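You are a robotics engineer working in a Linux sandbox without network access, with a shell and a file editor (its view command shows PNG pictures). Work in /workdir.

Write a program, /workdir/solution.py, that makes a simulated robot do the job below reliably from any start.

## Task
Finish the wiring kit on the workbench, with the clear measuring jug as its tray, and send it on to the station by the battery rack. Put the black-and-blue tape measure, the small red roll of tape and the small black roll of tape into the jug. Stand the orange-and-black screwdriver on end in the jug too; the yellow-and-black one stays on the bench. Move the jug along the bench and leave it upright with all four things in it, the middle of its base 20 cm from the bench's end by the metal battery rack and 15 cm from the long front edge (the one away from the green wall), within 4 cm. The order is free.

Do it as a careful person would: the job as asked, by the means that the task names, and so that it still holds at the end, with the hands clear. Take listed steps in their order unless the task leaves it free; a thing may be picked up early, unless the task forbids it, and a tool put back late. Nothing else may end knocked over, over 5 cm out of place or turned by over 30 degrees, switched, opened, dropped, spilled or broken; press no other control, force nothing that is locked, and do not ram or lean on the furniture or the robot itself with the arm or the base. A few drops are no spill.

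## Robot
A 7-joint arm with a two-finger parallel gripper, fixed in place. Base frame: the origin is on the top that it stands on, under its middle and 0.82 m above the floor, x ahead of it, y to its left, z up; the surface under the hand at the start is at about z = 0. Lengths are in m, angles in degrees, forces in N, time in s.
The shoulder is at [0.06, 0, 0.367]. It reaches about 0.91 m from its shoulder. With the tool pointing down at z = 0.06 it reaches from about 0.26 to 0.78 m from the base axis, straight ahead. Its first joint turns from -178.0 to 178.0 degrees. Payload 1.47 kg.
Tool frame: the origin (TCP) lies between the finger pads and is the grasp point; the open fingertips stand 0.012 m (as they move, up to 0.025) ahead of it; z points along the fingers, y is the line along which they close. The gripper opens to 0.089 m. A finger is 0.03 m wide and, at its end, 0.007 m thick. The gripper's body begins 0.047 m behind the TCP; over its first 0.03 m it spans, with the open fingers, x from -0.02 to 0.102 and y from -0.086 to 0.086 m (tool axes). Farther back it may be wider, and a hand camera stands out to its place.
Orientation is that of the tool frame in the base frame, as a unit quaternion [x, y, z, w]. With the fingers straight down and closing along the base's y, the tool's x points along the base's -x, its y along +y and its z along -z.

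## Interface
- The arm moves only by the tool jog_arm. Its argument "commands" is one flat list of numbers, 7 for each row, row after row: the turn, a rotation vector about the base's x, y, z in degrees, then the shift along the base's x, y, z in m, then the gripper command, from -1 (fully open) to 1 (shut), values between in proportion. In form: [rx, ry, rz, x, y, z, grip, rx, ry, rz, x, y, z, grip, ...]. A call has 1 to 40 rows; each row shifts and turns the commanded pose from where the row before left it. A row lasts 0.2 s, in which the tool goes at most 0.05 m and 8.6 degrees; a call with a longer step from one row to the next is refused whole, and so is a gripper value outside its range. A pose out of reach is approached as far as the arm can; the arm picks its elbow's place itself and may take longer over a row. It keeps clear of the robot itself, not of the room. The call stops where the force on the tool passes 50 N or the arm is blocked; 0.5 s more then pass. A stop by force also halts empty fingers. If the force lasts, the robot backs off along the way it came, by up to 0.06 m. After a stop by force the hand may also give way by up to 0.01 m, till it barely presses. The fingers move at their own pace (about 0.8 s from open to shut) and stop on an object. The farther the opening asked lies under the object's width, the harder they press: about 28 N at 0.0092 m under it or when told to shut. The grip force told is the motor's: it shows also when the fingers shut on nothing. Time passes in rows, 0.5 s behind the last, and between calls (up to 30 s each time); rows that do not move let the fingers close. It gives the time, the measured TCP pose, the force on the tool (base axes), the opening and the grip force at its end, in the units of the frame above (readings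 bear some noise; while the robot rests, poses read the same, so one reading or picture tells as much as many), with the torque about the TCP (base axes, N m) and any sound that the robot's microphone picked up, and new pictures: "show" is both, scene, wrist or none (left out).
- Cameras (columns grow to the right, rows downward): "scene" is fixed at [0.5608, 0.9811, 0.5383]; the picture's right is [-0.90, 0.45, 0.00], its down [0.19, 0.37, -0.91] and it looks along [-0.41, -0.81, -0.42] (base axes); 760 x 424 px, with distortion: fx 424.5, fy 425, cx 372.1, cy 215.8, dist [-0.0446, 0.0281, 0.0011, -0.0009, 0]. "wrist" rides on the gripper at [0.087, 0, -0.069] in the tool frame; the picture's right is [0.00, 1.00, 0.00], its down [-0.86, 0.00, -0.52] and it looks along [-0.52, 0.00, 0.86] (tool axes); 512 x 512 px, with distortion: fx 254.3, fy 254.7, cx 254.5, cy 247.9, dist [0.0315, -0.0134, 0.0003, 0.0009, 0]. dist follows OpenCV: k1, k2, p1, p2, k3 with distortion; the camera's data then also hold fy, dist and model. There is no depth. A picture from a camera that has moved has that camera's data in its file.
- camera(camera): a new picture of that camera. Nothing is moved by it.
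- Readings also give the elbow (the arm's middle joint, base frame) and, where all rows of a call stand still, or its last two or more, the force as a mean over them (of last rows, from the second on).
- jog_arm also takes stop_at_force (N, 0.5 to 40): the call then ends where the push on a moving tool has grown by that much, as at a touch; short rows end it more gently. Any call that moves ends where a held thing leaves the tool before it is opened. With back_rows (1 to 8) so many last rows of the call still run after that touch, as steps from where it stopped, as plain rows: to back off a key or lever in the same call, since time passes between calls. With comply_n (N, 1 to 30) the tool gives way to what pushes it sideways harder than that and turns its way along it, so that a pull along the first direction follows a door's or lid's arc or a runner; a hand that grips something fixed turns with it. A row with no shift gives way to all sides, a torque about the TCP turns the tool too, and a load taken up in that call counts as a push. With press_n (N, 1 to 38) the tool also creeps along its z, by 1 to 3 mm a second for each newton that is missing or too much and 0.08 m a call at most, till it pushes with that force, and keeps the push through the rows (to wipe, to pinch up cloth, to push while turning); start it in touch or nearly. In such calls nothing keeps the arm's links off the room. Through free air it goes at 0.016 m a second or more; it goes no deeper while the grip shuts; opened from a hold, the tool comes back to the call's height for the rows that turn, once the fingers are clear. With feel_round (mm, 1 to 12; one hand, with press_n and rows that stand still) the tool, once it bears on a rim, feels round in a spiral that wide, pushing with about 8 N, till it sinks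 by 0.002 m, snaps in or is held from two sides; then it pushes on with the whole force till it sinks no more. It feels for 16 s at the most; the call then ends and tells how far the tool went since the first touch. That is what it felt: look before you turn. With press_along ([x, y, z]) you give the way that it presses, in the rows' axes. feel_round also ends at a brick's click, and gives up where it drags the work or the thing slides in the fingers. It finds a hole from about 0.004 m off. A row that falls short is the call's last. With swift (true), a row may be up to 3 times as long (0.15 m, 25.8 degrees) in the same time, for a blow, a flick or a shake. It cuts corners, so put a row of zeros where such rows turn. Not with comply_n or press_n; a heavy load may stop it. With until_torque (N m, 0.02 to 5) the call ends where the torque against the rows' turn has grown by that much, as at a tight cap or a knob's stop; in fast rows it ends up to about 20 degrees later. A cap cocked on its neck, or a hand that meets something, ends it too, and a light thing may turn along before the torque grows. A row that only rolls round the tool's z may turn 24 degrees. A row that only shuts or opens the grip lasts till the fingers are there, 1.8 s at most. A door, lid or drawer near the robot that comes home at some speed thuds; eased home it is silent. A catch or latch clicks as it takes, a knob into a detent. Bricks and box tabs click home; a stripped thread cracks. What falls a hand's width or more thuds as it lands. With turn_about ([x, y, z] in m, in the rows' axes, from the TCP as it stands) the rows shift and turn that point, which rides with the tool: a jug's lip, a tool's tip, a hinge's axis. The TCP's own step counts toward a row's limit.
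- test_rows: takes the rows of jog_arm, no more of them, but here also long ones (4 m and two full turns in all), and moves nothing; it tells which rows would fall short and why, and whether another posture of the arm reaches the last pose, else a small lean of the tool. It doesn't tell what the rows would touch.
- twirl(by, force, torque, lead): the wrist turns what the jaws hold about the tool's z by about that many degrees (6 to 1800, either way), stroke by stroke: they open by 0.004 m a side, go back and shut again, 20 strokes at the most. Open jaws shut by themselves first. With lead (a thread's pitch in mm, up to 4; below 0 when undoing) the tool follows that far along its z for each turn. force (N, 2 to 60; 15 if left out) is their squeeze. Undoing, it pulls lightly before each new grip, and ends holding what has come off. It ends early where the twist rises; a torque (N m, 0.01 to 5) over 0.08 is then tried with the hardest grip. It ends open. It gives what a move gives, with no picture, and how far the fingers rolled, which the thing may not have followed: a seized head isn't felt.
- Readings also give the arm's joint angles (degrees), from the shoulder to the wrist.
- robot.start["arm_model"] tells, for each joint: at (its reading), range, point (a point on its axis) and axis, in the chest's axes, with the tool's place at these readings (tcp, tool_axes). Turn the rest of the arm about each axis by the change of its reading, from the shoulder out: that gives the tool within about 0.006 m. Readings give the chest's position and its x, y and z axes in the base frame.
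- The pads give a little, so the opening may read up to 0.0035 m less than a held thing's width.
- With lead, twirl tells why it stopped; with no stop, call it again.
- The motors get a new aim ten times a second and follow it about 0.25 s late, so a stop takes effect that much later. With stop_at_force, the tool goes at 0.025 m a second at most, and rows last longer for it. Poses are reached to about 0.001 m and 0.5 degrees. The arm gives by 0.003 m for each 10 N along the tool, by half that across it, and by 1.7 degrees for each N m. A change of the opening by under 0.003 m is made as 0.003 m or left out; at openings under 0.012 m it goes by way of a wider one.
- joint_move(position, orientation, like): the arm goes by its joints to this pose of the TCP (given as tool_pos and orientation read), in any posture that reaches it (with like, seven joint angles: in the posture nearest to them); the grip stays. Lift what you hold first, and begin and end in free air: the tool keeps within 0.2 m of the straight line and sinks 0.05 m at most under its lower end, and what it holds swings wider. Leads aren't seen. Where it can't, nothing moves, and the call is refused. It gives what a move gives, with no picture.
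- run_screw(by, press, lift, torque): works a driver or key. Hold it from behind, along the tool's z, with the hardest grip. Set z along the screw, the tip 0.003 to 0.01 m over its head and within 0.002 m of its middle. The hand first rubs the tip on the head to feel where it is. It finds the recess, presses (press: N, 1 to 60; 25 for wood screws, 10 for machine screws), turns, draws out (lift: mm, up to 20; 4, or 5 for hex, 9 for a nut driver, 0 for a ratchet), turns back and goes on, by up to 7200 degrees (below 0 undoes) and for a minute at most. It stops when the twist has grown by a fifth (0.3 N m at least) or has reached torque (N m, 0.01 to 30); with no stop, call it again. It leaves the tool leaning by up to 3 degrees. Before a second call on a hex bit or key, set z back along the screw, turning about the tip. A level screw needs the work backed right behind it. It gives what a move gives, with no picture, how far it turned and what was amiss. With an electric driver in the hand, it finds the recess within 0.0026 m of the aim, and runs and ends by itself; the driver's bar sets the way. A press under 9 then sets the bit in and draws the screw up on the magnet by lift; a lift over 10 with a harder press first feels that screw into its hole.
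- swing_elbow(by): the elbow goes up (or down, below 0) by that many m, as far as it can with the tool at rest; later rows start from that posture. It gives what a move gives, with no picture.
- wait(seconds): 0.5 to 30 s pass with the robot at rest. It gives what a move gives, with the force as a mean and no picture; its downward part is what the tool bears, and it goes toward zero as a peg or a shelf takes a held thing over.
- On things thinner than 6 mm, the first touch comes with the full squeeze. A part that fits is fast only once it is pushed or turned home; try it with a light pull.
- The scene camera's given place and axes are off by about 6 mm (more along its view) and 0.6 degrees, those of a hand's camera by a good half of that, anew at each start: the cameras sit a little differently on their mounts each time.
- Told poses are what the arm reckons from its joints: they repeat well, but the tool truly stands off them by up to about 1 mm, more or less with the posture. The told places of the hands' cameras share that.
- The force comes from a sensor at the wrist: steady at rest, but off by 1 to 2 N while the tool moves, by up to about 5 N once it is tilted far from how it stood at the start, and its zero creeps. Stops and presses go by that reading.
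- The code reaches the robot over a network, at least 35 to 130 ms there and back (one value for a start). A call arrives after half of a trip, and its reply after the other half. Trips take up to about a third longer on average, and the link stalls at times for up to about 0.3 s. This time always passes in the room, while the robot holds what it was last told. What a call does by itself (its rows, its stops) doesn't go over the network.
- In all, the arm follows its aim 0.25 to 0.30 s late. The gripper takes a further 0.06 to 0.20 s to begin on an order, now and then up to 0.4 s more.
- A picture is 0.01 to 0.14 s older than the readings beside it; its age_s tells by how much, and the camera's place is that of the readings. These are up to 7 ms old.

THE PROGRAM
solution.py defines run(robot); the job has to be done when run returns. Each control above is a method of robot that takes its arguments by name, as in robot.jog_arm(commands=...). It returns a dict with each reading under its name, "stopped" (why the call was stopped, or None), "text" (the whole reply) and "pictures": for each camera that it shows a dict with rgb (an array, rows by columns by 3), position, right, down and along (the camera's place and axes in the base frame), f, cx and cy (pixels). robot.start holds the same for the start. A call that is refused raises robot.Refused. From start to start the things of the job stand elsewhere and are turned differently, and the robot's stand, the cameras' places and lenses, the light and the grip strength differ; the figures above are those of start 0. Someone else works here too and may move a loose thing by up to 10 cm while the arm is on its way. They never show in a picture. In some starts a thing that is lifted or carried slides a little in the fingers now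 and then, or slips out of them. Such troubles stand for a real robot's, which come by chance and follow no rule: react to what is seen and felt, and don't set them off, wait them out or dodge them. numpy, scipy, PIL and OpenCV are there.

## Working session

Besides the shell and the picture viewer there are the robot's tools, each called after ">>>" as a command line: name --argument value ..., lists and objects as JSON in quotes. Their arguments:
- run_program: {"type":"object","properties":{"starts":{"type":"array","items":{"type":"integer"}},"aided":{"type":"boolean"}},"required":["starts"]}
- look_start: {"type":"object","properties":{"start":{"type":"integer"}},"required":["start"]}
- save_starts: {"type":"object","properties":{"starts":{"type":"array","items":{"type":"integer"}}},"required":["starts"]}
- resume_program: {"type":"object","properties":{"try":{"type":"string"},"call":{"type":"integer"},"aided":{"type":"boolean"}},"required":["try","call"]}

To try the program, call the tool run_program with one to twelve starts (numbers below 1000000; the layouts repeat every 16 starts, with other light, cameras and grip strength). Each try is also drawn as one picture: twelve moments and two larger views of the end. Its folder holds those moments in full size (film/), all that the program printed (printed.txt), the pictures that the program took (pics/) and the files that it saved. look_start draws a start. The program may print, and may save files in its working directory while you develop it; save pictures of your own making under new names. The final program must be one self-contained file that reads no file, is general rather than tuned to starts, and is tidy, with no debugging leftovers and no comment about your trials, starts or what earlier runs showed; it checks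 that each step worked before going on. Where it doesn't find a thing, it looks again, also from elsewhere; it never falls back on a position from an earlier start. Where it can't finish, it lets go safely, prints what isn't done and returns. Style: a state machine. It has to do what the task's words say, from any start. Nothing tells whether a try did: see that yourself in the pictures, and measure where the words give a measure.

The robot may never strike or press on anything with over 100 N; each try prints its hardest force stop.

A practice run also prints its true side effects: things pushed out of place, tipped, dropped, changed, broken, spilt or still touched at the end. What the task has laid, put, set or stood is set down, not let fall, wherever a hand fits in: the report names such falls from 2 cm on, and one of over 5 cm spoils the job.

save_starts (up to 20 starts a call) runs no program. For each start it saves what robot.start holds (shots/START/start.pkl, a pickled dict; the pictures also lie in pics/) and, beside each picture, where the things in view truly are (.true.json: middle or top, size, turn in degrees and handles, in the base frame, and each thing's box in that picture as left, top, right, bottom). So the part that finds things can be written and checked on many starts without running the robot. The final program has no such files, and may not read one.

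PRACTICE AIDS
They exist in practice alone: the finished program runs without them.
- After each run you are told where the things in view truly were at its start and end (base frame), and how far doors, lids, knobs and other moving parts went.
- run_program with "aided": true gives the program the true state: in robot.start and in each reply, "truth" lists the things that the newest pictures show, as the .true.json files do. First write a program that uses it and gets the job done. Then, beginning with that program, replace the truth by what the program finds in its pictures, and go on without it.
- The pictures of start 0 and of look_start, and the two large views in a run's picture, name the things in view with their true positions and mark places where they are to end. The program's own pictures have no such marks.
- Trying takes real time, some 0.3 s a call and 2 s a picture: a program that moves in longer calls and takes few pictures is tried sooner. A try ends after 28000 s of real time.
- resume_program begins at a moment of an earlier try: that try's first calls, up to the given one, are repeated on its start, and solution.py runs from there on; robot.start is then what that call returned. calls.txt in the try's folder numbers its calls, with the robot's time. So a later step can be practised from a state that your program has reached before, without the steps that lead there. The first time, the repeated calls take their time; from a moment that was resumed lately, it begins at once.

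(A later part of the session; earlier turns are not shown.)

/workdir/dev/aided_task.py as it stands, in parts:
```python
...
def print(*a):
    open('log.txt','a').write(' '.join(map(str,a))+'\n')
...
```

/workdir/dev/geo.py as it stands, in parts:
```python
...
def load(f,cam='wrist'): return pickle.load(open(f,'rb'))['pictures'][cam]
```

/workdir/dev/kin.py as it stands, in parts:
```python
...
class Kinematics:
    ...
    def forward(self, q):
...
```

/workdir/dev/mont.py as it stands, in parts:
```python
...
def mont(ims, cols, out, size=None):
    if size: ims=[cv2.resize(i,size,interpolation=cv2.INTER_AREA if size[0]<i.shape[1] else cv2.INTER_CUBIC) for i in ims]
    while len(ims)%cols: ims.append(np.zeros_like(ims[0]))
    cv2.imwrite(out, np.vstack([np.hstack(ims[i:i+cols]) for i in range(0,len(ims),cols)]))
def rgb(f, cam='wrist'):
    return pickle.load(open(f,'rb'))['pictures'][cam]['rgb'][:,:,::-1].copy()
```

```bash
cd /workdir; cat dev/p2_arm.py; cat dev/aided_task.py
```

```text
# ---------------------------------------------------------------- the arm

class Arm:
    """Moves the tool along ways (lists of poses) and keeps the newest readings."""

    def __init__(self, robot):
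        self.robot = robot
        self.reading = robot.start
        self.grip = -1.0

    @property
    def pose(self):
        yaw, pitch, roll = Rotation.from_quat(self.reading["orientation"]).as_euler("ZYX", True)
        pose = np.r_[self.reading["tool_pos"], yaw, -pitch, wrap(roll - 180)]
        joints = self.reading["joint angles"]
        guess = azimuth(pose) - np.clip(joints[6] + joints[4] * np.cos(np.radians(joints[5])),
                                        -150, 150)
        pose[3] = guess + wrap(yaw - guess)
        return pose

    @property
    def gap(self):
        return self.reading["finger_gap"]

    def _rows(self, way, step, turn):
        poses = densify([self.pose, *way], step, turn)
        turns = (rotation(poses[1:]) * rotation(poses[:-1]).inv()).as_rotvec(degrees=True)
        return np.c_[turns, np.diff(poses[:, :3], axis=0), np.full(len(turns), self.grip)]

    def _jog(self, rows, **options):
        self.reading = self.robot.jog_arm(commands=np.ravel(rows).tolist(), **options)
        return self.reading["stopped"]

    def reaches(self, way):
        rows = self._rows(way, 0.3, 30.0)
        if len(rows) > 40:
            return False
        return "fall short" not in self.robot.test_rows(commands=rows.ravel().tolist())["text"]

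    def follow(self, way, step=0.04, turn=7.5):
        rows = self._rows(way, step, turn)
        for first in range(0, len(rows), 40):
            if self._jog(rows[first:first + 40]):
                raise Setback(f"the arm was stopped: {self.reading['stopped']}")
        if norm(self.pose[:3] - way[-1][:3]) > 0.008:
            raise Setback("the arm fell short")

    def feel(self, goal, force):
        """Goes straight to goal, or to the first touch. Returns how much of the way is left."""
        step = max(0.005, norm(goal[:3] - self.pose[:3]) / 38)
        self._jog(self._rows([goal], step, 7.5), stop_at_force=force)
        return norm(self.pose[:3] - goal[:3])

    def set_gap(self, gap):
        self.grip = float(np.clip(1 - 2 * gap / FULL_GAP, -1, 1))
        self._jog([0, 0, 0, 0, 0, 0, self.grip])

    def weight(self):
        """The downward force on the tool, at rest."""
        self.reading = self.robot.wait(seconds=0.6)
        return -self.reading["wrist_force"][2]

    def straighten(self):
        """Brings the joints to their plain, elbow-up posture over the bench's front strip."""
        home = pose_at((0.34, 0.34), 0.36, 50.0)
        try:
            self.reading = self.robot.joint_move(
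                position=home[:3].tolist(), orientation=rotation(home).as_quat().tolist(),
                like=[50.0, -15.0, 0.0, 125.0, 0.0, 70.0, 0.0])
        except self.robot.Refused:
            pass

    def picture(self):
        return self.robot.camera(camera="wrist")["pictures"]["wrist"]


def route(start, goal, height):
    """Up to height, across (round the robot's column) and down to goal."""
    way = [at_height(start, max(start[2], height)), at_height(goal, max(goal[2], height))]
    a, b = way[0][:2] - SHOULDER[:2], way[1][:2] - SHOULDER[:2]
    share = np.clip(-a @ (b - a) / max((b - a) @ (b - a), 1e-9), 0, 1)
    nearest = a + share * (b - a)
    if norm(nearest) < min(0.27, norm(a) - 0.01, norm(b) - 0.01):
        via = way[0] + share * (way[1] - way[0])
        via[:2] = SHOULDER[:2] + 0.28 * (nearest / norm(nearest) if nearest[0] > 0.05
                                         else np.array([1.0, 0.0]))
        way.insert(1, via)
    return way + [goal]


def strain(pose):
    """How awkward a pose is for the arm: 0 is easy, from about 3 on it is hardly reached."""
    flange = pose[:3] - 0.247 * rotation(pose).as_matrix()[:, 2] - SHOULDER
    span = np.hypot(norm(flange[:2]) - 0.076, flange[2])
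    twist = abs(pose[3] - azimuth(pose))
    return (max(0, 0.19 - span) / 0.025 + max(0, span - 0.60) / 0.02
            + max(0, twist - 120) / 25 + twist / 400)

import json, pickle
def print(*a):
    open('log.txt','a').write(' '.join(map(str,a))+'\n')
SURVEY = [pose_at((0.33, y), 0.42, yaw) for y, yaw in ((0.52, 20), (0.10, 0), (-0.30, -15))]

class Job:
    def __init__(self, robot):
        self.robot = robot; self.arm = Arm(robot); self.world = {}; self.inside = set(); self.goal=None
        self.n = 0; self.log = []; self.load = None; self.truth={}
        self.take(robot.start, robot.start['pictures'])

    def take(self, rep, pics):
        for t in rep['truth']:
            if t['name']=='workbench': self.goal = np.array(t['top'][:2])+[0.27,0.75]
            if 'centre' not in t or 'yaw' not in t: continue
            xy=np.array(t['centre'][:2]); kind=None; flat=True
            if t['name']=='measuring jug': kind=JUG; xy=xy-0.0145*heading(t['yaw'])
            if t['name']=='tape measure': kind=MEASURE; flat=t['foot_top_z'][1]-t['foot_top_z'][0]<0.045
            if t['name']=='cross screwdriver': kind=DRIVER
            if t['name']=='flat screwdriver': kind=SPARE
            if t['name']=='insulating tape':
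                rolls=[u for u in rep['truth'] if u['name']==t['name']]
                if len(rolls)==2: kind=RED if t is rolls[0] else BLACK
                else:
                    ks=[k for k in (RED,BLACK) if k in self.truth]
                    if len(ks)<2: continue
                    kind=min(ks,key=lambda k:norm(np.subtract(self.truth[k]['centre'],t['centre'])))
                flat=t['tilt']<45 or t['tilt']>135
            if kind is None: continue
            old=self.truth.get(kind); self.truth[kind]=t
            held = self.load is not None and self.load.kind==kind
            if old and not held and kind in self.world and norm(np.subtract(old['centre'],t['centre']))>0.004: print('MOVED',kind,old['centre'],t['centre'],old['yaw'],t['yaw'],'t',self.arm.reading['time_s'],'tool',self.arm.pose[:3].round(3))
            if kind in self.inside or held: continue
            self.world[kind]=Thing(kind,xy,t['yaw'],flat)

    def look(self, tag):
        rep=self.robot.camera(camera='wrist'); self.take(rep, rep['pictures'])
        c=dict(rep['pictures']['wrist']); name=f"L{self.n:02d}_{tag}"; self.n+=1
        cv2.imwrite(name+'.png', c.pop('rgb')[:,:,::-1])
        self.log.append(dict(name=name,cam=c,truth=rep['truth'],pose=self.arm.pose,gap=self.arm.gap,known={k:dict(v) for k,v in self.truth.items()},inside=set(self.inside),held=self.load and self.load.kind, goal=self.goal))
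        pickle.dump(self.log,open('looks.pkl','wb'))

    def say(self,w):
        l=self.arm.reading
        print(w,'t',l['time_s'],np.round(self.arm.pose,3).tolist(),'gap',l['finger_gap'],'Fz',l['wrist_force'][2],'J',np.round(l['joint angles']).tolist(),'elb',l['elbow'][2])

    def clearance(self, way, points, ignore=()):
        cloud = to_base(densify(way, 0.012, 5.0), points).reshape(-1,3)
        cloud = cloud[cloud[:,2]<0.45]
        return min([distance_to_stand(cloud).min()]+[distance_to(t,cloud).min() for k,t in self.world.items() if k not in ignore])

    def best(self, options, what):
        for i,(cost, way, *rest) in enumerate(sorted(options, key=lambda o:o[0])[:25]):
            if self.arm.reaches(way):
                print(what,'option',i,'of',len(options),'cost %.2f'%cost)
                return way, *rest
        raise Setback('no way to '+what)

    def look_over(self, xy, tag, z=0.36):
        now=self.arm.pose; options=[]
        for yaw,pitch in product(range(0,360,20),(15,5)):
            pose=pose_at((0,0),0,yaw,pitch); pose[:3]=np.r_[xy,z]-to_base(pose,CAMERA_AT[None])[0]
            pose=unwound(pose)
            options.append((strain(pose)+abs(pose[3]-now[3])/150+(pitch!=15)*0.5, route(now,pose,SAFE_HEIGHT)))
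        way,=self.best(options,'look'); self.arm.follow(way); self.look(tag)

    def grasps(self, thing):
        if thing.kind==DRIVER:
            spot=thing.xy+(DRIVER_LENGTH/2-0.170)*heading(thing.yaw); width,gap,low=0.032,0.06,0.003
            choices=[(thing.yaw+180,p,c) for p,c in ((-10,0),(0,0.3),(-20,0.5))]
        else:
            length,width,height=extent(thing); spot=thing.xy; gap=min(FULL_GAP,width+0.034); low=max(0.003,height-0.027)
            yaws=range(0,360,15) if thing.flat and thing.kind!=MEASURE else (thing.yaw,thing.yaw+180)
            choices=[(y,p,abs(p)/8) for y in yaws for p in (0,-8,8,-16,16,-24,24)]
        for yaw,pitch,cost in choices:
            tip=fingertip(width); s,c=np.sin(np.radians(pitch)),np.cos(np.radians(pitch))
            pose=unwound(pose_at(spot-(tip-0.01)*s*heading(yaw), low+tip*c+0.015*abs(s), yaw,pitch))
            yield cost,pose,gap,width

    def pick(self, kind):
        arm=self.arm
        for attempt in range(4):
            thing=self.world[kind]; options=[]; now=arm.pose
            for cost,pose,gap,width in self.grasps(thing):
                room=self.clearance([at_height(pose,0.2),pose],hand_points(gap),[kind])
                if room>0.004: options.append((cost+strain(pose)+max(0,0.03-room)/0.01+abs(pose[3]-now[3])/400, route(now,pose,SAFE_HEIGHT),gap,width))
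            way,gap,width=self.best(options,'pick '+kind); grasp=way[-1]
            arm.grip=1-2*gap/FULL_GAP
            arm.follow(way[:-1]); self.look('high_'+kind.split()[0])
            if norm(self.world[kind].xy-thing.xy)>0.005: continue
            arm.follow([at_height(grasp,grasp[2]+0.08)]); self.look('low_'+kind.split()[0])
            if norm(self.world[kind].xy-thing.xy)>0.005: continue
            break
        left=arm.feel(grasp,5); self.say('down %.3f'%left)
        self.look('at_'+kind.split()[0])
        arm.set_gap(width-0.012); self.say('gripped')
        if abs(arm.gap-width)>0.005: raise Setback('missed')
        self.load=self.world.pop(kind); self.grasp=arm.pose; self.width=arm.gap
        self.points=to_tool(arm.pose,outline_points(thing))
        self.look('grip_'+kind.split()[0])

    def inhand(self,w):
        t=self.truth[self.load.kind]; print('  inhand',w,self.load.kind,to_tool(self.arm.pose,np.array([t['centre']]))[0].round(3),t['tilt'],t['foot_top_z'],self.arm.gap)

    def stow(self):
        arm=self.arm; kind=self.load.kind; self.inhand('start')
        opening=self.width+0.007; hand=hand_points(opening)
        for attempt in range(4):
            jug=self.world[JUG]; now=arm.pose; options=[]
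            high=JUG_HEIGHT+0.03+self.grasp[2]
            for yaw,dp in product(range(0,360,15),(0,-10,10)):
                pose=pose_at((0,0),0,yaw,self.grasp[4]+dp)
                centre=to_base(pose,self.points).mean(0)
                pose[:2]=jug.xy-centre[:2]; pose=unwound(pose)
                zs=np.arange(high,0.08,-0.003)
                cloud=to_base(np.array([at_height(pose,z) for z in zs]),hand)
                free=np.minimum(distance_to(jug,cloud),distance_to_stand(cloud)).min(1)>0.003
                pose[2]=zs[np.argmin(np.r_[free,False])-1]
                if not free[0]: continue
                options.append((strain(pose)+abs(dp)/8+pose[2]/0.01+abs(pose[3]-now[3])/200, route(now,pose,high+0.03)))
            way,=self.best(options,'stow'); arm.follow(way[:-1]); self.look('over_'+kind.split()[0]); self.inhand('over')
            if norm(self.world[JUG].xy-jug.xy)<0.004: break
        arm.follow([at_height(way[-1],high-0.01)])
        left=arm.feel(way[-1],3); self.say('in %.3f'%left)
        if left>0.002: arm.follow([arm.pose+[0,0,0.003,0,0,0]])
        arm.set_gap(opening); self.inside.add(kind); self.load=None
        arm.follow([at_height(arm.pose,SAFE_HEIGHT)])
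        self.look_over(self.world[JUG].xy,'jug_after_'+kind.split()[0]); print('  now',self.truth[kind])

    def move_jug(self):
        arm=self.arm
        for attempt in range(4):
            jug=self.world[JUG]; now=arm.pose; options=[]
            for angle,side in product((50,70,90,110,125,-50,-70,-90,-110,-125),(1,-1)):
                out=jug.yaw+angle
                pose=pose_at((0,0),0,out+90*side,0,-3.5*side)
                pad=np.r_[jug.xy+(jug_radius(0.128)-0.001)*heading(out),0.128]
                pose[:3]=pad-to_base(pose,np.array([[0,0,0.008]]))[0]; pose=unwound(pose)
                room=self.clearance([at_height(pose,0.2),pose],hand_points(0.028),[JUG])
                if room>0.004: options.append((strain(pose)+max(0,0.03-room)/0.01+abs(pose[3]-now[3])/400, route(now,pose,SAFE_HEIGHT)))
            way,=self.best(options,'pinch'); grasp=way[-1]
            arm.follow(way[:-1]); self.look('pinch')
            if norm(self.world[JUG].xy-jug.xy)<0.004: break
        arm.set_gap(0.028); arm.follow([at_height(grasp,0.19)])
        left=arm.feel(grasp,4); self.say('down %.3f'%left); w0=arm.weight()
        arm.set_gap(0); self.say('pinched'); grasp=arm.pose
        self.load=self.world.pop(JUG); self.points=to_tool(grasp,outline_points(jug))
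        options=[]
        for turn,lift in product(range(-180,181,20),(0.025,0.06)):
            pose=grasp+[0,0,0,turn,0,0]; pose[:2]=placed(np.r_[grasp[:2]-jug.xy,0],self.goal,turn)[:2]
            way=route(grasp,pose,grasp[2]+lift)
            room=self.clearance(way,self.points)
            if room>0.004: options.append((strain(pose)+abs(turn)/100+lift*20+max(0,0.03-room)/0.01,way))
        way,=self.best(options,'carry')
        arm.follow(way[:1],step=0.01); print('weight',arm.weight()-w0); self.say('lifted'); self.look('jug_lifted'); print(self.truth[JUG])
        arm.follow(way[1:-1],step=0.025,turn=4); self.look('jug_carried'); print(self.truth[JUG]); self.say('carried')
        left=arm.feel(way[-1]-[0,0,0.002,0,0,0],7); self.say('set %.3f'%left)
        arm.set_gap(0.022); self.load=None; arm.follow([at_height(arm.pose,SAFE_HEIGHT)])
        self.look_over(self.goal,'jug_goal'); print('  now',self.truth[JUG],self.world[JUG].xy-self.goal)

    def stand(self):
        arm=self.arm; self.inhand('start'); jug=self.world[JUG]; now=arm.pose
        tip=self.points[-1]
        m=self.truth[MEASURE]; rolls=np.mean([self.truth[k]['centre'][:2] for k in (RED,BLACK)],0)
        out=max((m['yaw']+90,m['yaw']-90),key=lambda a:norm(jug.xy+0.04*heading(a)-rolls))
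        spot=jug.xy+0.041*heading(out); options=[]
        for rel in range(-60,61,15):
            yaw=azimuth(jug.xy)+rel; d=heading(out-yaw)
            pose=pose_at((0,0),0,yaw,90+self.grasp[4]+5*d[0])
            pose[:3]=np.r_[spot,JUG_FLOOR]-to_base(pose,tip[None])[0]
            over=pose+[0,0,0.17,0,0,0]
            front=pose_at(jug.xy-0.2*heading(90),0.10,yaw,self.grasp[4])
            way=route(now,front,0.10)+[at_height(front,0.22),over,pose]
            room=self.clearance([over,pose],hand_points(0.045))
            if room>0.004: options.append((abs(rel)/40+max(0,0.02-room)/0.01,way))
        way,=self.best(options,'stand')
        arm.follow(way[:-3]); self.look('driver_carried'); self.inhand('carried')
        arm.follow(way[-3:-1]); self.look('driver_over'); self.inhand('over'); self.say('over')
        left=arm.feel(way[-1]-[0,0,0.008,0,0,0],3); self.say('in %.3f'%left); self.look('driver_in'); self.inhand('in')
        arm.set_gap(0.055); self.inside.add(DRIVER); self.load=None
        back=arm.pose.copy(); back[:3]=to_base(back,np.array([[0,0,-0.07]]))[0]
        arm.follow([back,at_height(back,0.3)],step=0.02)
        self.look_over(jug.xy,'jug_final',0.42); print('  now',self.truth[DRIVER],self.world[JUG].xy-self.goal); self.say('end')

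def run(robot):
    job=Job(robot); arm=job.arm
    for pose in SURVEY:
        arm.follow(route(arm.pose,unwound(pose),0.3)); job.look('survey'); job.say('survey')
    job.look_over(job.world[JUG].xy,'jug_first')
    for kind in (BLACK,RED,MEASURE,JUG,DRIVER):
        for attempt in range(3):
            try:
                if kind==JUG: job.move_jug()
                else:
                    job.pick(kind); job.stand() if kind==DRIVER else job.stow()
                break
            except Setback as e:
                print('SETBACK',kind,e); job.say('setback')
                if job.load and 'left the tool' not in str(e): return
                job.load=None; arm.set_gap(FULL_GAP); here=arm.pose
                arm.follow([at_height(here,SAFE_HEIGHT)]); job.look_over(here[:2],'dropped',0.45); print('  dropped',job.truth[kind])
                if kind not in job.world: return
```

```bash
cd /workdir; cat dev/kin.py dev/geo.py dev/mont.py
```

```text
import numpy as np, pickle, cv2
from scipy.spatial.transform import Rotation

def wrap(a): return (np.asarray(a) + 180.0) % 360.0 - 180.0
def heading(a):
    a = np.radians(a); return np.stack([np.cos(a), np.sin(a)], -1)
def bearing(v):
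    v = np.asarray(v); return np.degrees(np.arctan2(v[..., 1], v[..., 0]))

def frames(poses):
    poses = np.asarray(poses, float)
    angles = poses[..., 3:].reshape(-1, 3) * [1, -1, 1] + [0, 0, 180]
    return Rotation.from_euler("ZYX", angles, degrees=True).as_matrix().reshape(poses.shape[:-1] + (3, 3))

class Kinematics:
    def __init__(self, start):
        model, chest = start["arm_model"], np.array(start["chest position"])
        self.zero = np.radians(model["at"])
        self.low, self.high = np.radians(model["range"]).T
        self.axes = np.array(model["axis"]); self.axes /= np.linalg.norm(self.axes, axis=1)[:, None]
        self.points = np.array(model["point"]) + chest
        self.tcp = np.array(model["tcp"]) + chest
        self.tool = Rotation.from_matrix(np.array(model["tool_axes"]).T).as_matrix()
        self.shoulder = self.points[0]
        self.skew = np.array([np.cross(np.eye(3), a) for a in self.axes])

    def forward(self, q):
        turn, shift = np.tile(np.eye(3), (len(q), 1, 1)), np.zeros((len(q), 3))
        points, axes = [], []
        for j, k in enumerate(self.skew):
            points.append(turn @ self.points[j] + shift); axes.append(turn @ self.axes[j])
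            a = (q[:, j] - self.zero[j])[:, None, None]
            turn = turn @ (np.eye(3) + np.sin(a) * k + (1 - np.cos(a)) * (k @ k))
            shift = points[-1] - turn @ self.points[j]
        return turn @ self.tcp + shift, turn @ self.tool, np.stack(points, 1), np.stack(axes, 1)

    def solve(self, poses, q, steps, pull):
        want = frames(poses); q = q.copy()
        for step in range(steps + 1):
            tcp, tool, points, axes = self.forward(q)
            spin = Rotation.from_matrix(want @ tool.transpose(0, 2, 1)).as_rotvec()
            error = np.hstack([poses[:, :3] - tcp, 0.25 * spin])
            if step == steps: break
            jac = np.concatenate([np.cross(axes, tcp[:, None] - points), 0.25 * axes], 2)
            inverse = jac @ np.linalg.inv(jac.transpose(0, 2, 1) @ jac + 1e-4 * np.eye(6))
            rest = -pull * q * [0, 0, 1, 0, 0.15, 0, 0] * (step < steps - 6)
            move = rest + (inverse @ (error - (rest[:, None] @ jac)[:, 0])[..., None])[..., 0]
            move /= np.maximum(1, np.abs(move).max(1, keepdims=True) / 0.35)
            q = np.clip(q + move, self.low + 0.03, self.high - 0.03)
        return q, np.linalg.norm(error, axis=1), points

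    def posture(self, poses):
        wrist = poses[:, :3] - 0.247 * frames(poses)[:, :, 2]
        azimuth = bearing(wrist - self.shoulder)
        q = np.tile([0.0, 0, 0, 120, 0, 60, 0], (len(poses), 1))
        q[:, 0], q[:, 6] = azimuth, wrap(azimuth - poses[:, 3])
        return self.solve(poses, np.radians(q), 40, 0.4)
import numpy as np, cv2, pickle, json
def proj(c, P):
    P=np.asarray(P,float); d=P-c['position']
    x=d@c['right']; y=d@c['down']; z=d@c['along']
    x=x/z; y=y/z; k1,k2,p1,p2,k3=c['dist']; r2=x*x+y*y; k=1+k1*r2+k2*r2*r2+k3*r2**3
    xd=x*k+2*p1*x*y+p2*(r2+2*x*x); yd=y*k+p1*(r2+2*y*y)+2*p2*x*y
    return np.stack([c['f']*xd+c['cx'], c['fy']*yd+c['cy']],-1)
def rect(c,z,x0,x1,y0,y1,res=0.001):
    X,Y=np.meshgrid(np.arange(x0,x1,res),np.arange(y0,y1,res),indexing='ij')
    uv=proj(c,np.stack([X,Y,np.full_like(X,z)],-1)).astype(np.float32)
    im=cv2.remap(c['rgb'][:,:,::-1],uv[...,0],uv[...,1],cv2.INTER_CUBIC)
    return im
def grid(im,x0,x1,y0,y1,res,st=0.05):
    im=im.copy()
    for x in np.arange(np.ceil(x0/st)*st,x1,st):
        r=int(round((x-x0)/res)); im[r,::4]=(0,255,0); cv2.putText(im,f'{x:.2f}',(2,r-2),0,0.4,(0,255,255))
    for y in np.arange(np.ceil(y0/st)*st,y1,st):
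        r=int(round((y-y0)/res)); im[::4,r]=(0,255,0); cv2.putText(im,f'{y:.2f}',(r+2,10),0,0.4,(0,255,255))
    return im
def load(f,cam='wrist'): return pickle.load(open(f,'rb'))['pictures'][cam]
import sys, cv2, numpy as np, pickle
def mont(ims, cols, out, size=None):
    if size: ims=[cv2.resize(i,size,interpolation=cv2.INTER_AREA if size[0]<i.shape[1] else cv2.INTER_CUBIC) for i in ims]
    while len(ims)%cols: ims.append(np.zeros_like(ims[0]))
    cv2.imwrite(out, np.vstack([np.hstack(ims[i:i+cols]) for i in range(0,len(ims),cols)]))
def rgb(f, cam='wrist'):
    return pickle.load(open(f,'rb'))['pictures'][cam]['rgb'][:,:,::-1].copy()
```

```bash
cd /workdir; ls runs/006_start1 runs/006_start1/* | head -80; python -c "
import json;d=json.load(open('shots/1/pics/000_scene.true.json'));
import pprint
for t in (d if isinstance(d,list) else d.get('things',d)): print(t)
"; python - <<'E'
import sys; sys.path.insert(0,'/workdir/dev')
from mont import *
mont([rgb(f'shots/{i}/start.pkl','scene') for i in (0,1,2,3,5,6)],2,'v/a.png')
E
```

```text
runs/006_start1/L00_survey.png
runs/006_start1/L01_survey.png
runs/006_start1/L02_survey.png
runs/006_start1/L03_jug_first.png
runs/006_start1/L04_high_black.png
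runs/006_start1/L05_low_black.png
runs/006_start1/L06_at_black.png
runs/006_start1/L07_grip_black.png
runs/006_start1/L08_over_black.png
runs/006_start1/L09_jug_after_black.png
runs/006_start1/L10_high_red.png
runs/006_start1/L11_low_red.png
runs/006_start1/L12_at_red.png
runs/006_start1/L13_grip_red.png
runs/006_start1/L14_over_red.png
runs/006_start1/L15_jug_after_red.png
runs/006_start1/L16_high_tape.png
runs/006_start1/L17_low_tape.png
runs/006_start1/L18_at_tape.png
runs/006_start1/L19_grip_tape.png
runs/006_start1/L20_over_tape.png
runs/006_start1/L21_jug_after_tape.png
runs/006_start1/L22_pinch.png
runs/006_start1/L23_jug_lifted.png
runs/006_start1/L24_jug_carried.png
runs/006_start1/L25_jug_goal.png
runs/006_start1/L26_high_orange.png
runs/006_start1/L27_low_orange.png
runs/006_start1/L28_at_orange.png
runs/006_start1/L29_grip_orange.png
runs/006_start1/L30_driver_carried.png
runs/006_start1/L31_driver_over.png
runs/006_start1/L32_driver_in.png
runs/006_start1/L33_jug_final.png
runs/006_start1/calls.txt
runs/006_start1/film.png
runs/006_start1/log.txt
runs/006_start1/looks.pkl
runs/006_start1/printed.txt
runs/006_start1/solution.py

runs/006_start1:
L00_survey.png
L01_survey.png
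L02_survey.png
L03_jug_first.png
L04_high_black.png
L05_low_black.png
L06_at_black.png
L07_grip_black.png
L08_over_black.png
L09_jug_after_black.png
L10_high_red.png
L11_low_red.png
L12_at_red.png
L13_grip_red.png
L14_over_red.png
L15_jug_after_red.png
L16_high_tape.png
L17_low_tape.png
L18_at_tape.png
L19_grip_tape.png
L20_over_tape.png
L21_jug_after_tape.png
L22_pinch.png
L23_jug_lifted.png
L24_jug_carried.png
L25_jug_goal.png
L26_high_orange.png
L27_low_orange.png
L28_at_orange.png
L29_grip_orange.png
L30_driver_carried.png
L31_driver_over.png
L32_driver_in.png
L33_jug_final.png
calls.txt
film
film.png
log.txt
{'name': 'tape measure', 'centre': [0.183, 0.501, 0.033], 'size': [0.072, 0.032, 0.067], 'yaw': -169.0, 'tilt': 1, 'foot_top_z': [0.0, 0.067], 'box': [552, 274, 585, 314]}
{'name': 'measuring jug', 'centre': [0.269, 0.07, 0.073], 'size': [0.173, 0.12, 0.145], 'yaw': -16.0, 'tilt': 0, 'foot_top_z': [0.0, 0.145], 'handles': [[0.346, 0.047, 0.08]], 'box': [340, 249, 405, 345]}
{'name': 'insulating tape', 'centre': [0.263, 0.321, 0.01], 'size': [0.062, 0.062, 0.019], 'yaw': 4.0, 'tilt': 0, 'foot_top_z': [0.0, 0.019], 'box': [481, 313, 514, 337]}
{'name': 'insulating tape', 'centre': [0.27, 0.591, 0.01], 'size': [0.062, 0.062, 0.019], 'yaw': -146.0, 'tilt': 0, 'foot_top_z': [0.0, 0.019], 'box': [612, 308, 646, 332]}
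{'name': 'cross screwdriver', 'centre': [0.245, -0.314, 0.015], 'size': [0.204, 0.034, 0.031], 'yaw': 1.0, 'tilt': 0, 'foot_top_z': [0.0, 0.031], 'handles': [[0.189, -0.315, 0.015]], 'box': [151, 301, 187, 363]}
{'name': 'workbench', 'top': [0.0, -0.13, 0.0], 'size': [1.86, 0.82], 'yaw': 90.0}
```

View /workdir/v/a.png

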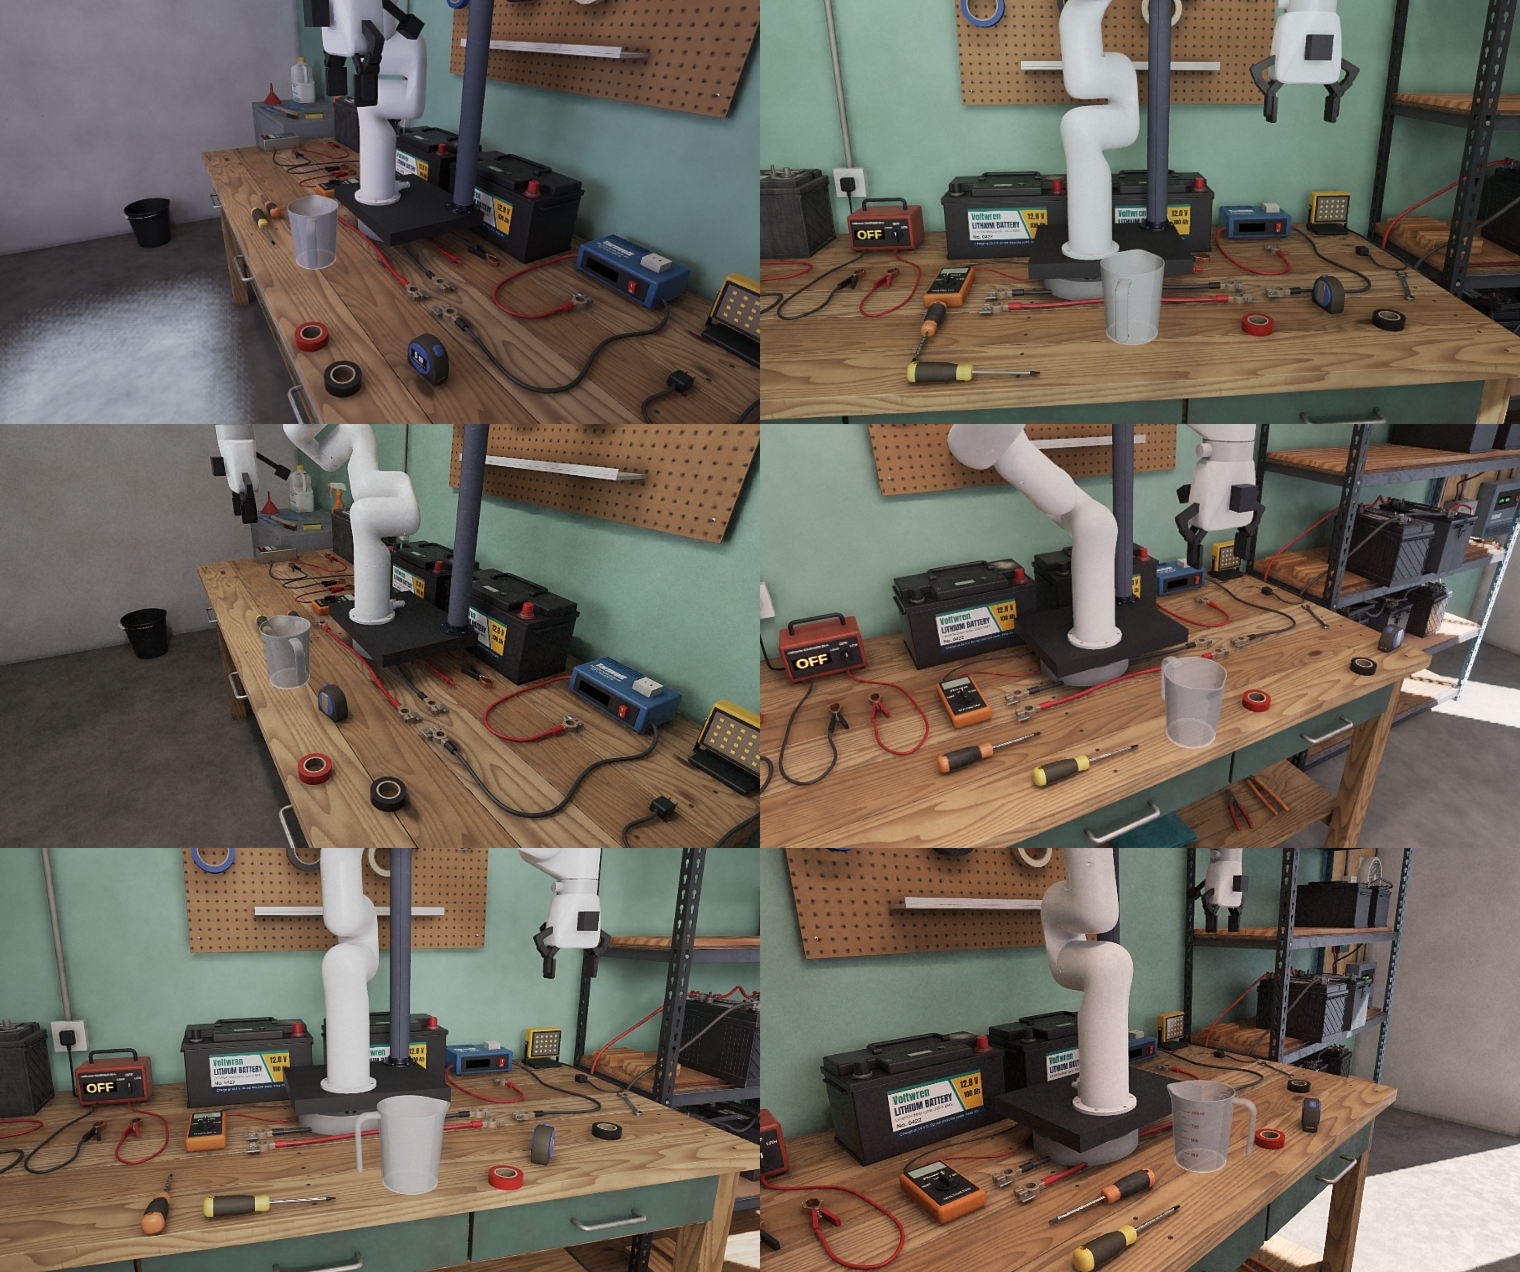

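```bash
cd /workdir; cat runs/006_start1/log.txt | cut -c1-220 | head -70; python - <<'E'
import sys; sys.path.insert(0,'/workdir/dev')
from kin import *
s=pickle.load(open('shots/1/start.pkl','rb'))
print(s['arm_model']['range']); print(s.keys())
K=Kinematics(s)
def like(r,z,p):
    U,F=0.2977,0.3512
    pr=np.radians(p); a=r-0.247*np.sin(pr)-0.076*np.cos(pr); b=z-0.367+0.247*np.cos(pr)-0.076*np.sin(pr); d=np.hypot(a,b)
    j2=79.8-np.degrees(np.arctan2(b,a)+np.arccos((U*U+d*d-F*F)/(2*U*d))); j4=202.9-np.degrees(np.arccos((U*U+F*F-d*d)/(2*U*F)))
    return np.array([0,j2,0,j4,0,180-j2-j4-p,0])
for A,B in (((0.42,0.08,-10),(0.47,0.36,80)),((0.45,0.08,-10),(0.5,0.25,80)),((0.45,0.08,0),(0.5,0.35,90))):
    a,b=like(*A),like(*B); print(a.round(),b.round())
    tcp,tool,pts,_=K.forward(np.radians(np.linspace(a,b,9)))
    tip=tcp-0.17*tool[:,:,0]
    print(np.c_[tcp[:,0]-0.06,tcp[:,2],tip[:,0]-0.06,tip[:,2]].round(3))
for z in (0.17,0.35): 
    for r in (0.5,0.6,0.655,0.7): print(r,z,like(r,z,80).round(),like(r,z,90).round())
E
```

```text
survey t 5.0 [0.331, 0.52, 0.421, 20.036, -0.04, -0.226] gap 0.0887 Fz 0.4 J [54.0, 24.0, 12.0, 71.0, -5.0, 86.0, 45.0] elb 0.6149
survey t 8.7 [0.33, 0.1, 0.42, 0.115, -0.229, 0.229] gap 0.0887 Fz -0.1 J [33.0, -38.0, -9.0, 134.0, -6.0, 84.0, 26.0] elb 0.629
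survey t 11.6 [0.33, -0.301, 0.42, -15.288, 0.326, 0.159] gap 0.0887 Fz -0.2 J [24.0, -32.0, -56.0, 116.0, -26.0, 84.0, -9.0] elb 0.631
look option 0 of 36 cost 0.55
pick black roll option 0 of 154 cost 0.33
down 0.001 t 25.1 [0.27, 0.591, 0.024, -0.115, -0.0, 0.115] gap 0.0887 Fz 0.1 J [52.0, 60.0, 24.0, 83.0, -31.0, 44.0, 88.0] elb 0.472
gripped t 27.2 [0.27, 0.59, 0.024, -0.115, -0.0, 0.115] gap 0.0619 Fz 0.4 J [52.0, 60.0, 24.0, 83.0, -31.0, 44.0, 88.0] elb 0.472
  inhand start black roll [0.    0.    0.014] 0 [0.0, 0.019] 0.0619
stow option 0 of 72 cost 15.12
  inhand over black roll [-0.001 -0.     0.015] 10 [0.198, 0.232] 0.0619
in 0.001 t 36.9 [0.257, 0.074, 0.132, 14.986, -10.073, -0.063] gap 0.0619 Fz 0.2 J [8.0, -19.0, 15.0, 172.0, 10.0, 37.0, -2.0] elb 0.6611
look option 0 of 36 cost 0.75
  now {'name': 'insulating tape', 'centre': [0.252, 0.072, 0.014], 'size': [0.062, 0.062, 0.019], 'yaw': -130.0, 'tilt': 0, 'foot_top_z': [0.004, 0.023]}
pick red roll option 0 of 168 cost 0.29
down 0.001 t 53.6 [0.264, 0.321, 0.024, 0.114, 0.344, 0.343] gap 0.0887 Fz -0.2 J [29.0, 32.0, 20.0, 141.0, -51.0, 13.0, 96.0] elb 0.5909
gripped t 55.1 [0.264, 0.321, 0.024, 0.114, 0.344, 0.343] gap 0.0619 Fz 0.1 J [29.0, 32.0, 20.0, 141.0, -51.0, 13.0, 96.0] elb 0.5913
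  inhand start red roll [-0.001 -0.     0.014] 0 [0.0, 0.019] 0.0619
stow option 0 of 72 cost 14.47
  inhand over red roll [-0.001 -0.     0.015] 0 [0.206, 0.225] 0.0619
in 0.000 t 64.1 [0.256, 0.074, 0.121, 0.228, 0.344, 0.228] gap 0.0619 Fz -0.5 J [8.0, -24.0, 23.0, 181.0, 24.0, 23.0, 6.0] elb 0.6551
look option 0 of 36 cost 0.65
  now {'name': 'insulating tape', 'centre': [0.255, 0.074, 0.033], 'size': [0.062, 0.062, 0.019], 'yaw': 5.0, 'tilt': 0, 'foot_top_z': [0.023, 0.042]}
pick tape measure option 0 of 14 cost 0.34
down 0.001 t 79.0 [0.183, 0.501, 0.064, 10.555, -0.0, 0.0] gap 0.066 Fz -0.2 J [36.0, 45.0, 41.0, 114.0, -48.0, 39.0, 97.0] elb 0.5439
gripped t 80.7 [0.183, 0.501, 0.064, 10.555, -0.0, 0.0] gap 0.032 Fz 0.2 J [36.0, 45.0, 41.0, 114.0, -48.0, 39.0, 97.0] elb 0.544
  inhand start tape measure [-0.    -0.     0.031] 0 [0.0, 0.067] 0.032
stow option 0 of 72 cost 13.56
  inhand over tape measure [-0.     0.     0.031] 10 [0.2, 0.279] 0.032
in 0.001 t 92.3 [0.261, 0.076, 0.118, 14.994, -9.832, 0.021] gap 0.032 Fz -2.7 J [-92.0, 61.0, 94.0, 166.0, -70.0, 68.0, 53.0] elb 0.512
look option 0 of 36 cost 0.75
  now {'name': 'tape measure', 'centre': [0.249, 0.073, 0.075], 'size': [0.072, 0.032, 0.067], 'yaw': -166.0, 'tilt': 1, 'foot_top_z': [0.042, 0.109]}
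pinch option 0 of 20 cost 0.82
down 0.001 t 104.8 [0.303, 0.107, 0.136, -55.594, 0.078, 3.54] gap 0.0275 Fz -0.2 J [-98.0, 38.0, 104.0, 168.0, -65.0, 40.0, 122.0] elb 0.605
pinched t 107.2 [0.303, 0.106, 0.137, -55.693, -0.004, 2.461] gap 0.0088 Fz 1.6 J [-97.0, 38.0, 104.0, 167.0, -63.0, 41.0, 122.0] elb 0.605
carry option 0 of 38 cost 1.66
weight 5.1000000000000005
lifted t 109.7 [0.303, 0.107, 0.161, -55.594, 0.078, 3.54] gap 0.0054 Fz -5.4 J [-103.0, 45.0, 112.0, 168.0, -60.0, 48.0, 120.0] elb 0.5878
{'name': 'measuring jug', 'centre': [0.279, 0.075, 0.092], 'size': [0.173, 0.12, 0.145], 'yaw': -15.0, 'tilt': 8, 'foot_top_z': [0.006, 0.178], 'handles': [[0.355, 0.054, 0.106]]}
{'name': 'measuring jug', 'centre': [0.267, 0.64, 0.093], 'size': [0.173, 0.12, 0.145], 'yaw': 85.0, 'tilt': 7, 'foot_top_z': [0.008, 0.178], 'handles': [[0.275, 0.719, 0.106]]}
carried t 116.4 [0.231, 0.659, 0.162, 44.198, 0.036, 2.831] gap 0.0054 Fz -5.0 J [44.0, 68.0, 59.0, 65.0, -54.0, 72.0, 53.0] elb 0.454
set 0.011 t 118.4 [0.23, 0.662, 0.146, 44.053, -0.228, 1.575] gap 0.0054 Fz -2.9 J [46.0, 69.0, 57.0, 62.0, -54.0, 72.0, 53.0] elb 0.4449
look option 0 of 36 cost 0.11
  now {'name': 'measuring jug', 'centre': [0.266, 0.643, 0.073], 'size': [0.173, 0.12, 0.145], 'yaw': 83.0, 'tilt': 0, 'foot_top_z': [0.0, 0.145], 'handles': [[0.276, 0.723, 0.08]]} [-0.00576711  0.00860808]
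pick orange screwdriver option 0 of 3 cost 0.82
down 0.001 t 136.4 [0.173, -0.315, 0.03, -179.052, -9.982, 0.313] gap 0.0598 Fz -0.5 J [-170.0, 90.0, 69.0, 148.0, -104.0, 69.0, 157.0] elb 0.3511
gripped t 137.9 [0.173, -0.315, 0.03, -179.052, -9.982, 0.313] gap 0.0337 Fz -0.2 J [-170.0, 90.0, 69.0, 148.0, -104.0, 69.0, 157.0] elb 0.3511
  inhand start orange screwdriver [-0.068 -0.     0.027] 0 [0.0, 0.031] 0.0337
stand option 0 of 9 cost 0.74
  inhand carried orange screwdriver [-0.068  0.001  0.027] 0 [0.069, 0.101] 0.0337
  inhand over orange screwdriver [-0.069  0.001  0.026] 87 [0.173, 0.379] 0.0337
over t 149.9 [0.226, 0.607, 0.349, 71.776, 76.498, 0.38] gap 0.0337 Fz -2.6 J [-4.0, 96.0, 95.0, 130.0, -160.0, 57.0, 72.0] elb 0.3399
in 0.009 t 157.8 [0.226, 0.608, 0.179, 73.165, 76.727, -1.416] gap 0.0337 Fz -2.1 J [69.0, 31.0, 7.0, 125.0, -175.0, 53.0, 174.0] elb 0.59
  inhand in orange screwdriver [-0.069  0.001  0.026] 86 [0.003, 0.21] 0.0337
look option 0 of 36 cost 0.08
  now {'name': 'cross screwdriver', 'centre': [0.24, 0.643, 0.1], 'size': [0.204, 0.034, 0.031], 'yaw': -103.0, 'tilt': 71, 'foot_top_z': [-0.002, 0.202], 'handles': [[0.245, 0.666, 0.151]]} [-0.00576711  0.00860808]
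end t 166.3 [0.254, 0.564, 0.331, 80.42, 15.084, 0.041] gap 0.0544 Fz -0.4 J [8.0, 39.0, 78.0, 101.0, -45.0, 60.0, 18.0] elb 0.587
[[-175.0, 175.0], [-116.0, 118.0], [-175.0, 175.0], [-3.0, 181.0], [-175.0, 175.0], [-95.0, 178.0], [-175.0, 175.0]]
dict_keys(['stopped', 'text', 'time_s', 'tool_pos', 'orientation', 'wrist_force', 'moment', 'finger_gap', 'grasp_force', 'joint angles', 'elbow', 'chest position', 'chest axes', 'pictures', 'arm_model'])
[  0.  25.   0. 130.   0.  36.   0.] [  0.   6.   0. 165.   0. -71.   0.]
[[0.42  0.081 0.253 0.11 ]
 [0.449 0.091 0.279 0.087]
 [0.475 0.111 0.309 0.074]
 [0.495 0.139 0.34  0.071]
 [0.508 0.175 0.369 0.077]
 [0.513 0.216 0.396 0.094]
 [0.509 0.263 0.418 0.119]
 [0.495 0.311 0.433 0.153]
 [0.47  0.36  0.44  0.193]]
[  0.  28.   0. 123.   0.  39.   0.] [  0.  37.   0. 152.   0. -89.   0.]
[[0.45  0.081 0.283 0.11 ]
 [0.482 0.07  0.312 0.066]
 [0.509 0.071 0.343 0.034]
 [0.53  0.082 0.374 0.013]
 [0.543 0.103 0.403 0.005]
 [0.547 0.131 0.429 0.009]
 [0.542 0.167 0.45  0.024]
 [0.526 0.207 0.464 0.049]
 [0.5   0.25  0.471 0.083]]
[  0.  24.   0. 133.   0.  23.   0.] [  0.  24.   0. 155.   0. -88.   0.]
[[0.45  0.081 0.28  0.081]
 [0.483 0.091 0.316 0.058]
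 [0.511 0.111 0.354 0.046]
 [0.532 0.14  0.39  0.045]
 [0.545 0.175 0.424 0.054]
 [0.548 0.215 0.454 0.074]
 [0.542 0.259 0.477 0.102]
 [0.526 0.305 0.493 0.138]
 [0.5   0.35  0.5   0.18 ]]
0.5 0.17 [  0.  56.   0. 142.   0. -97.   0.] [   0.   65.    0.  133.    0. -108.    0.]
0.6 0.17 [  0.  57.   0. 124.   0. -81.   0.] [  0.  66.   0. 116.   0. -92.   0.]
0.655 0.17 [  0.  60.   0. 113.   0. -73.   0.] [  0.  68.   0. 105.   0. -83.   0.]
0.7 0.17 [  0.  63.   0. 103.   0. -66.   0.] [  0.  72.   0.  94.   0. -76.   0.]
0.5 0.35 [  0.  12.   0. 159.   0. -71.   0.] [  0.  24.   0. 155.   0. -88.   0.]
0.6 0.35 [  0.  22.   0. 139.   0. -61.   0.] [  0.  32.   0. 135.   0. -77.   0.]
0.655 0.35 [  0.  29.   0. 127.   0. -56.   0.] [  0.  37.   0. 123.   0. -70.   0.]
0.7 0.35 [  0.  34.   0. 116.   0. -51.   0.] [  0.  42.   0. 112.   0. -64.   0.]
```

```bash
cd /workdir; python - <<'E'
import sys,glob; sys.path.insert(0,'/workdir/dev')
from mont import *
ims=[]
for s in (0,2,6,14):
    for f in ('L00_survey','L02_survey','L03_jug_first'):
        ims.append(cv2.imread(f'runs/006_start{s}/{f}.png'))
mont([ims[i] for i in (0,3,6,9,1,4,7,10,2,5,8,11)],4,'v/a.png',(450,450))
E
```

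```text
(no output)
```

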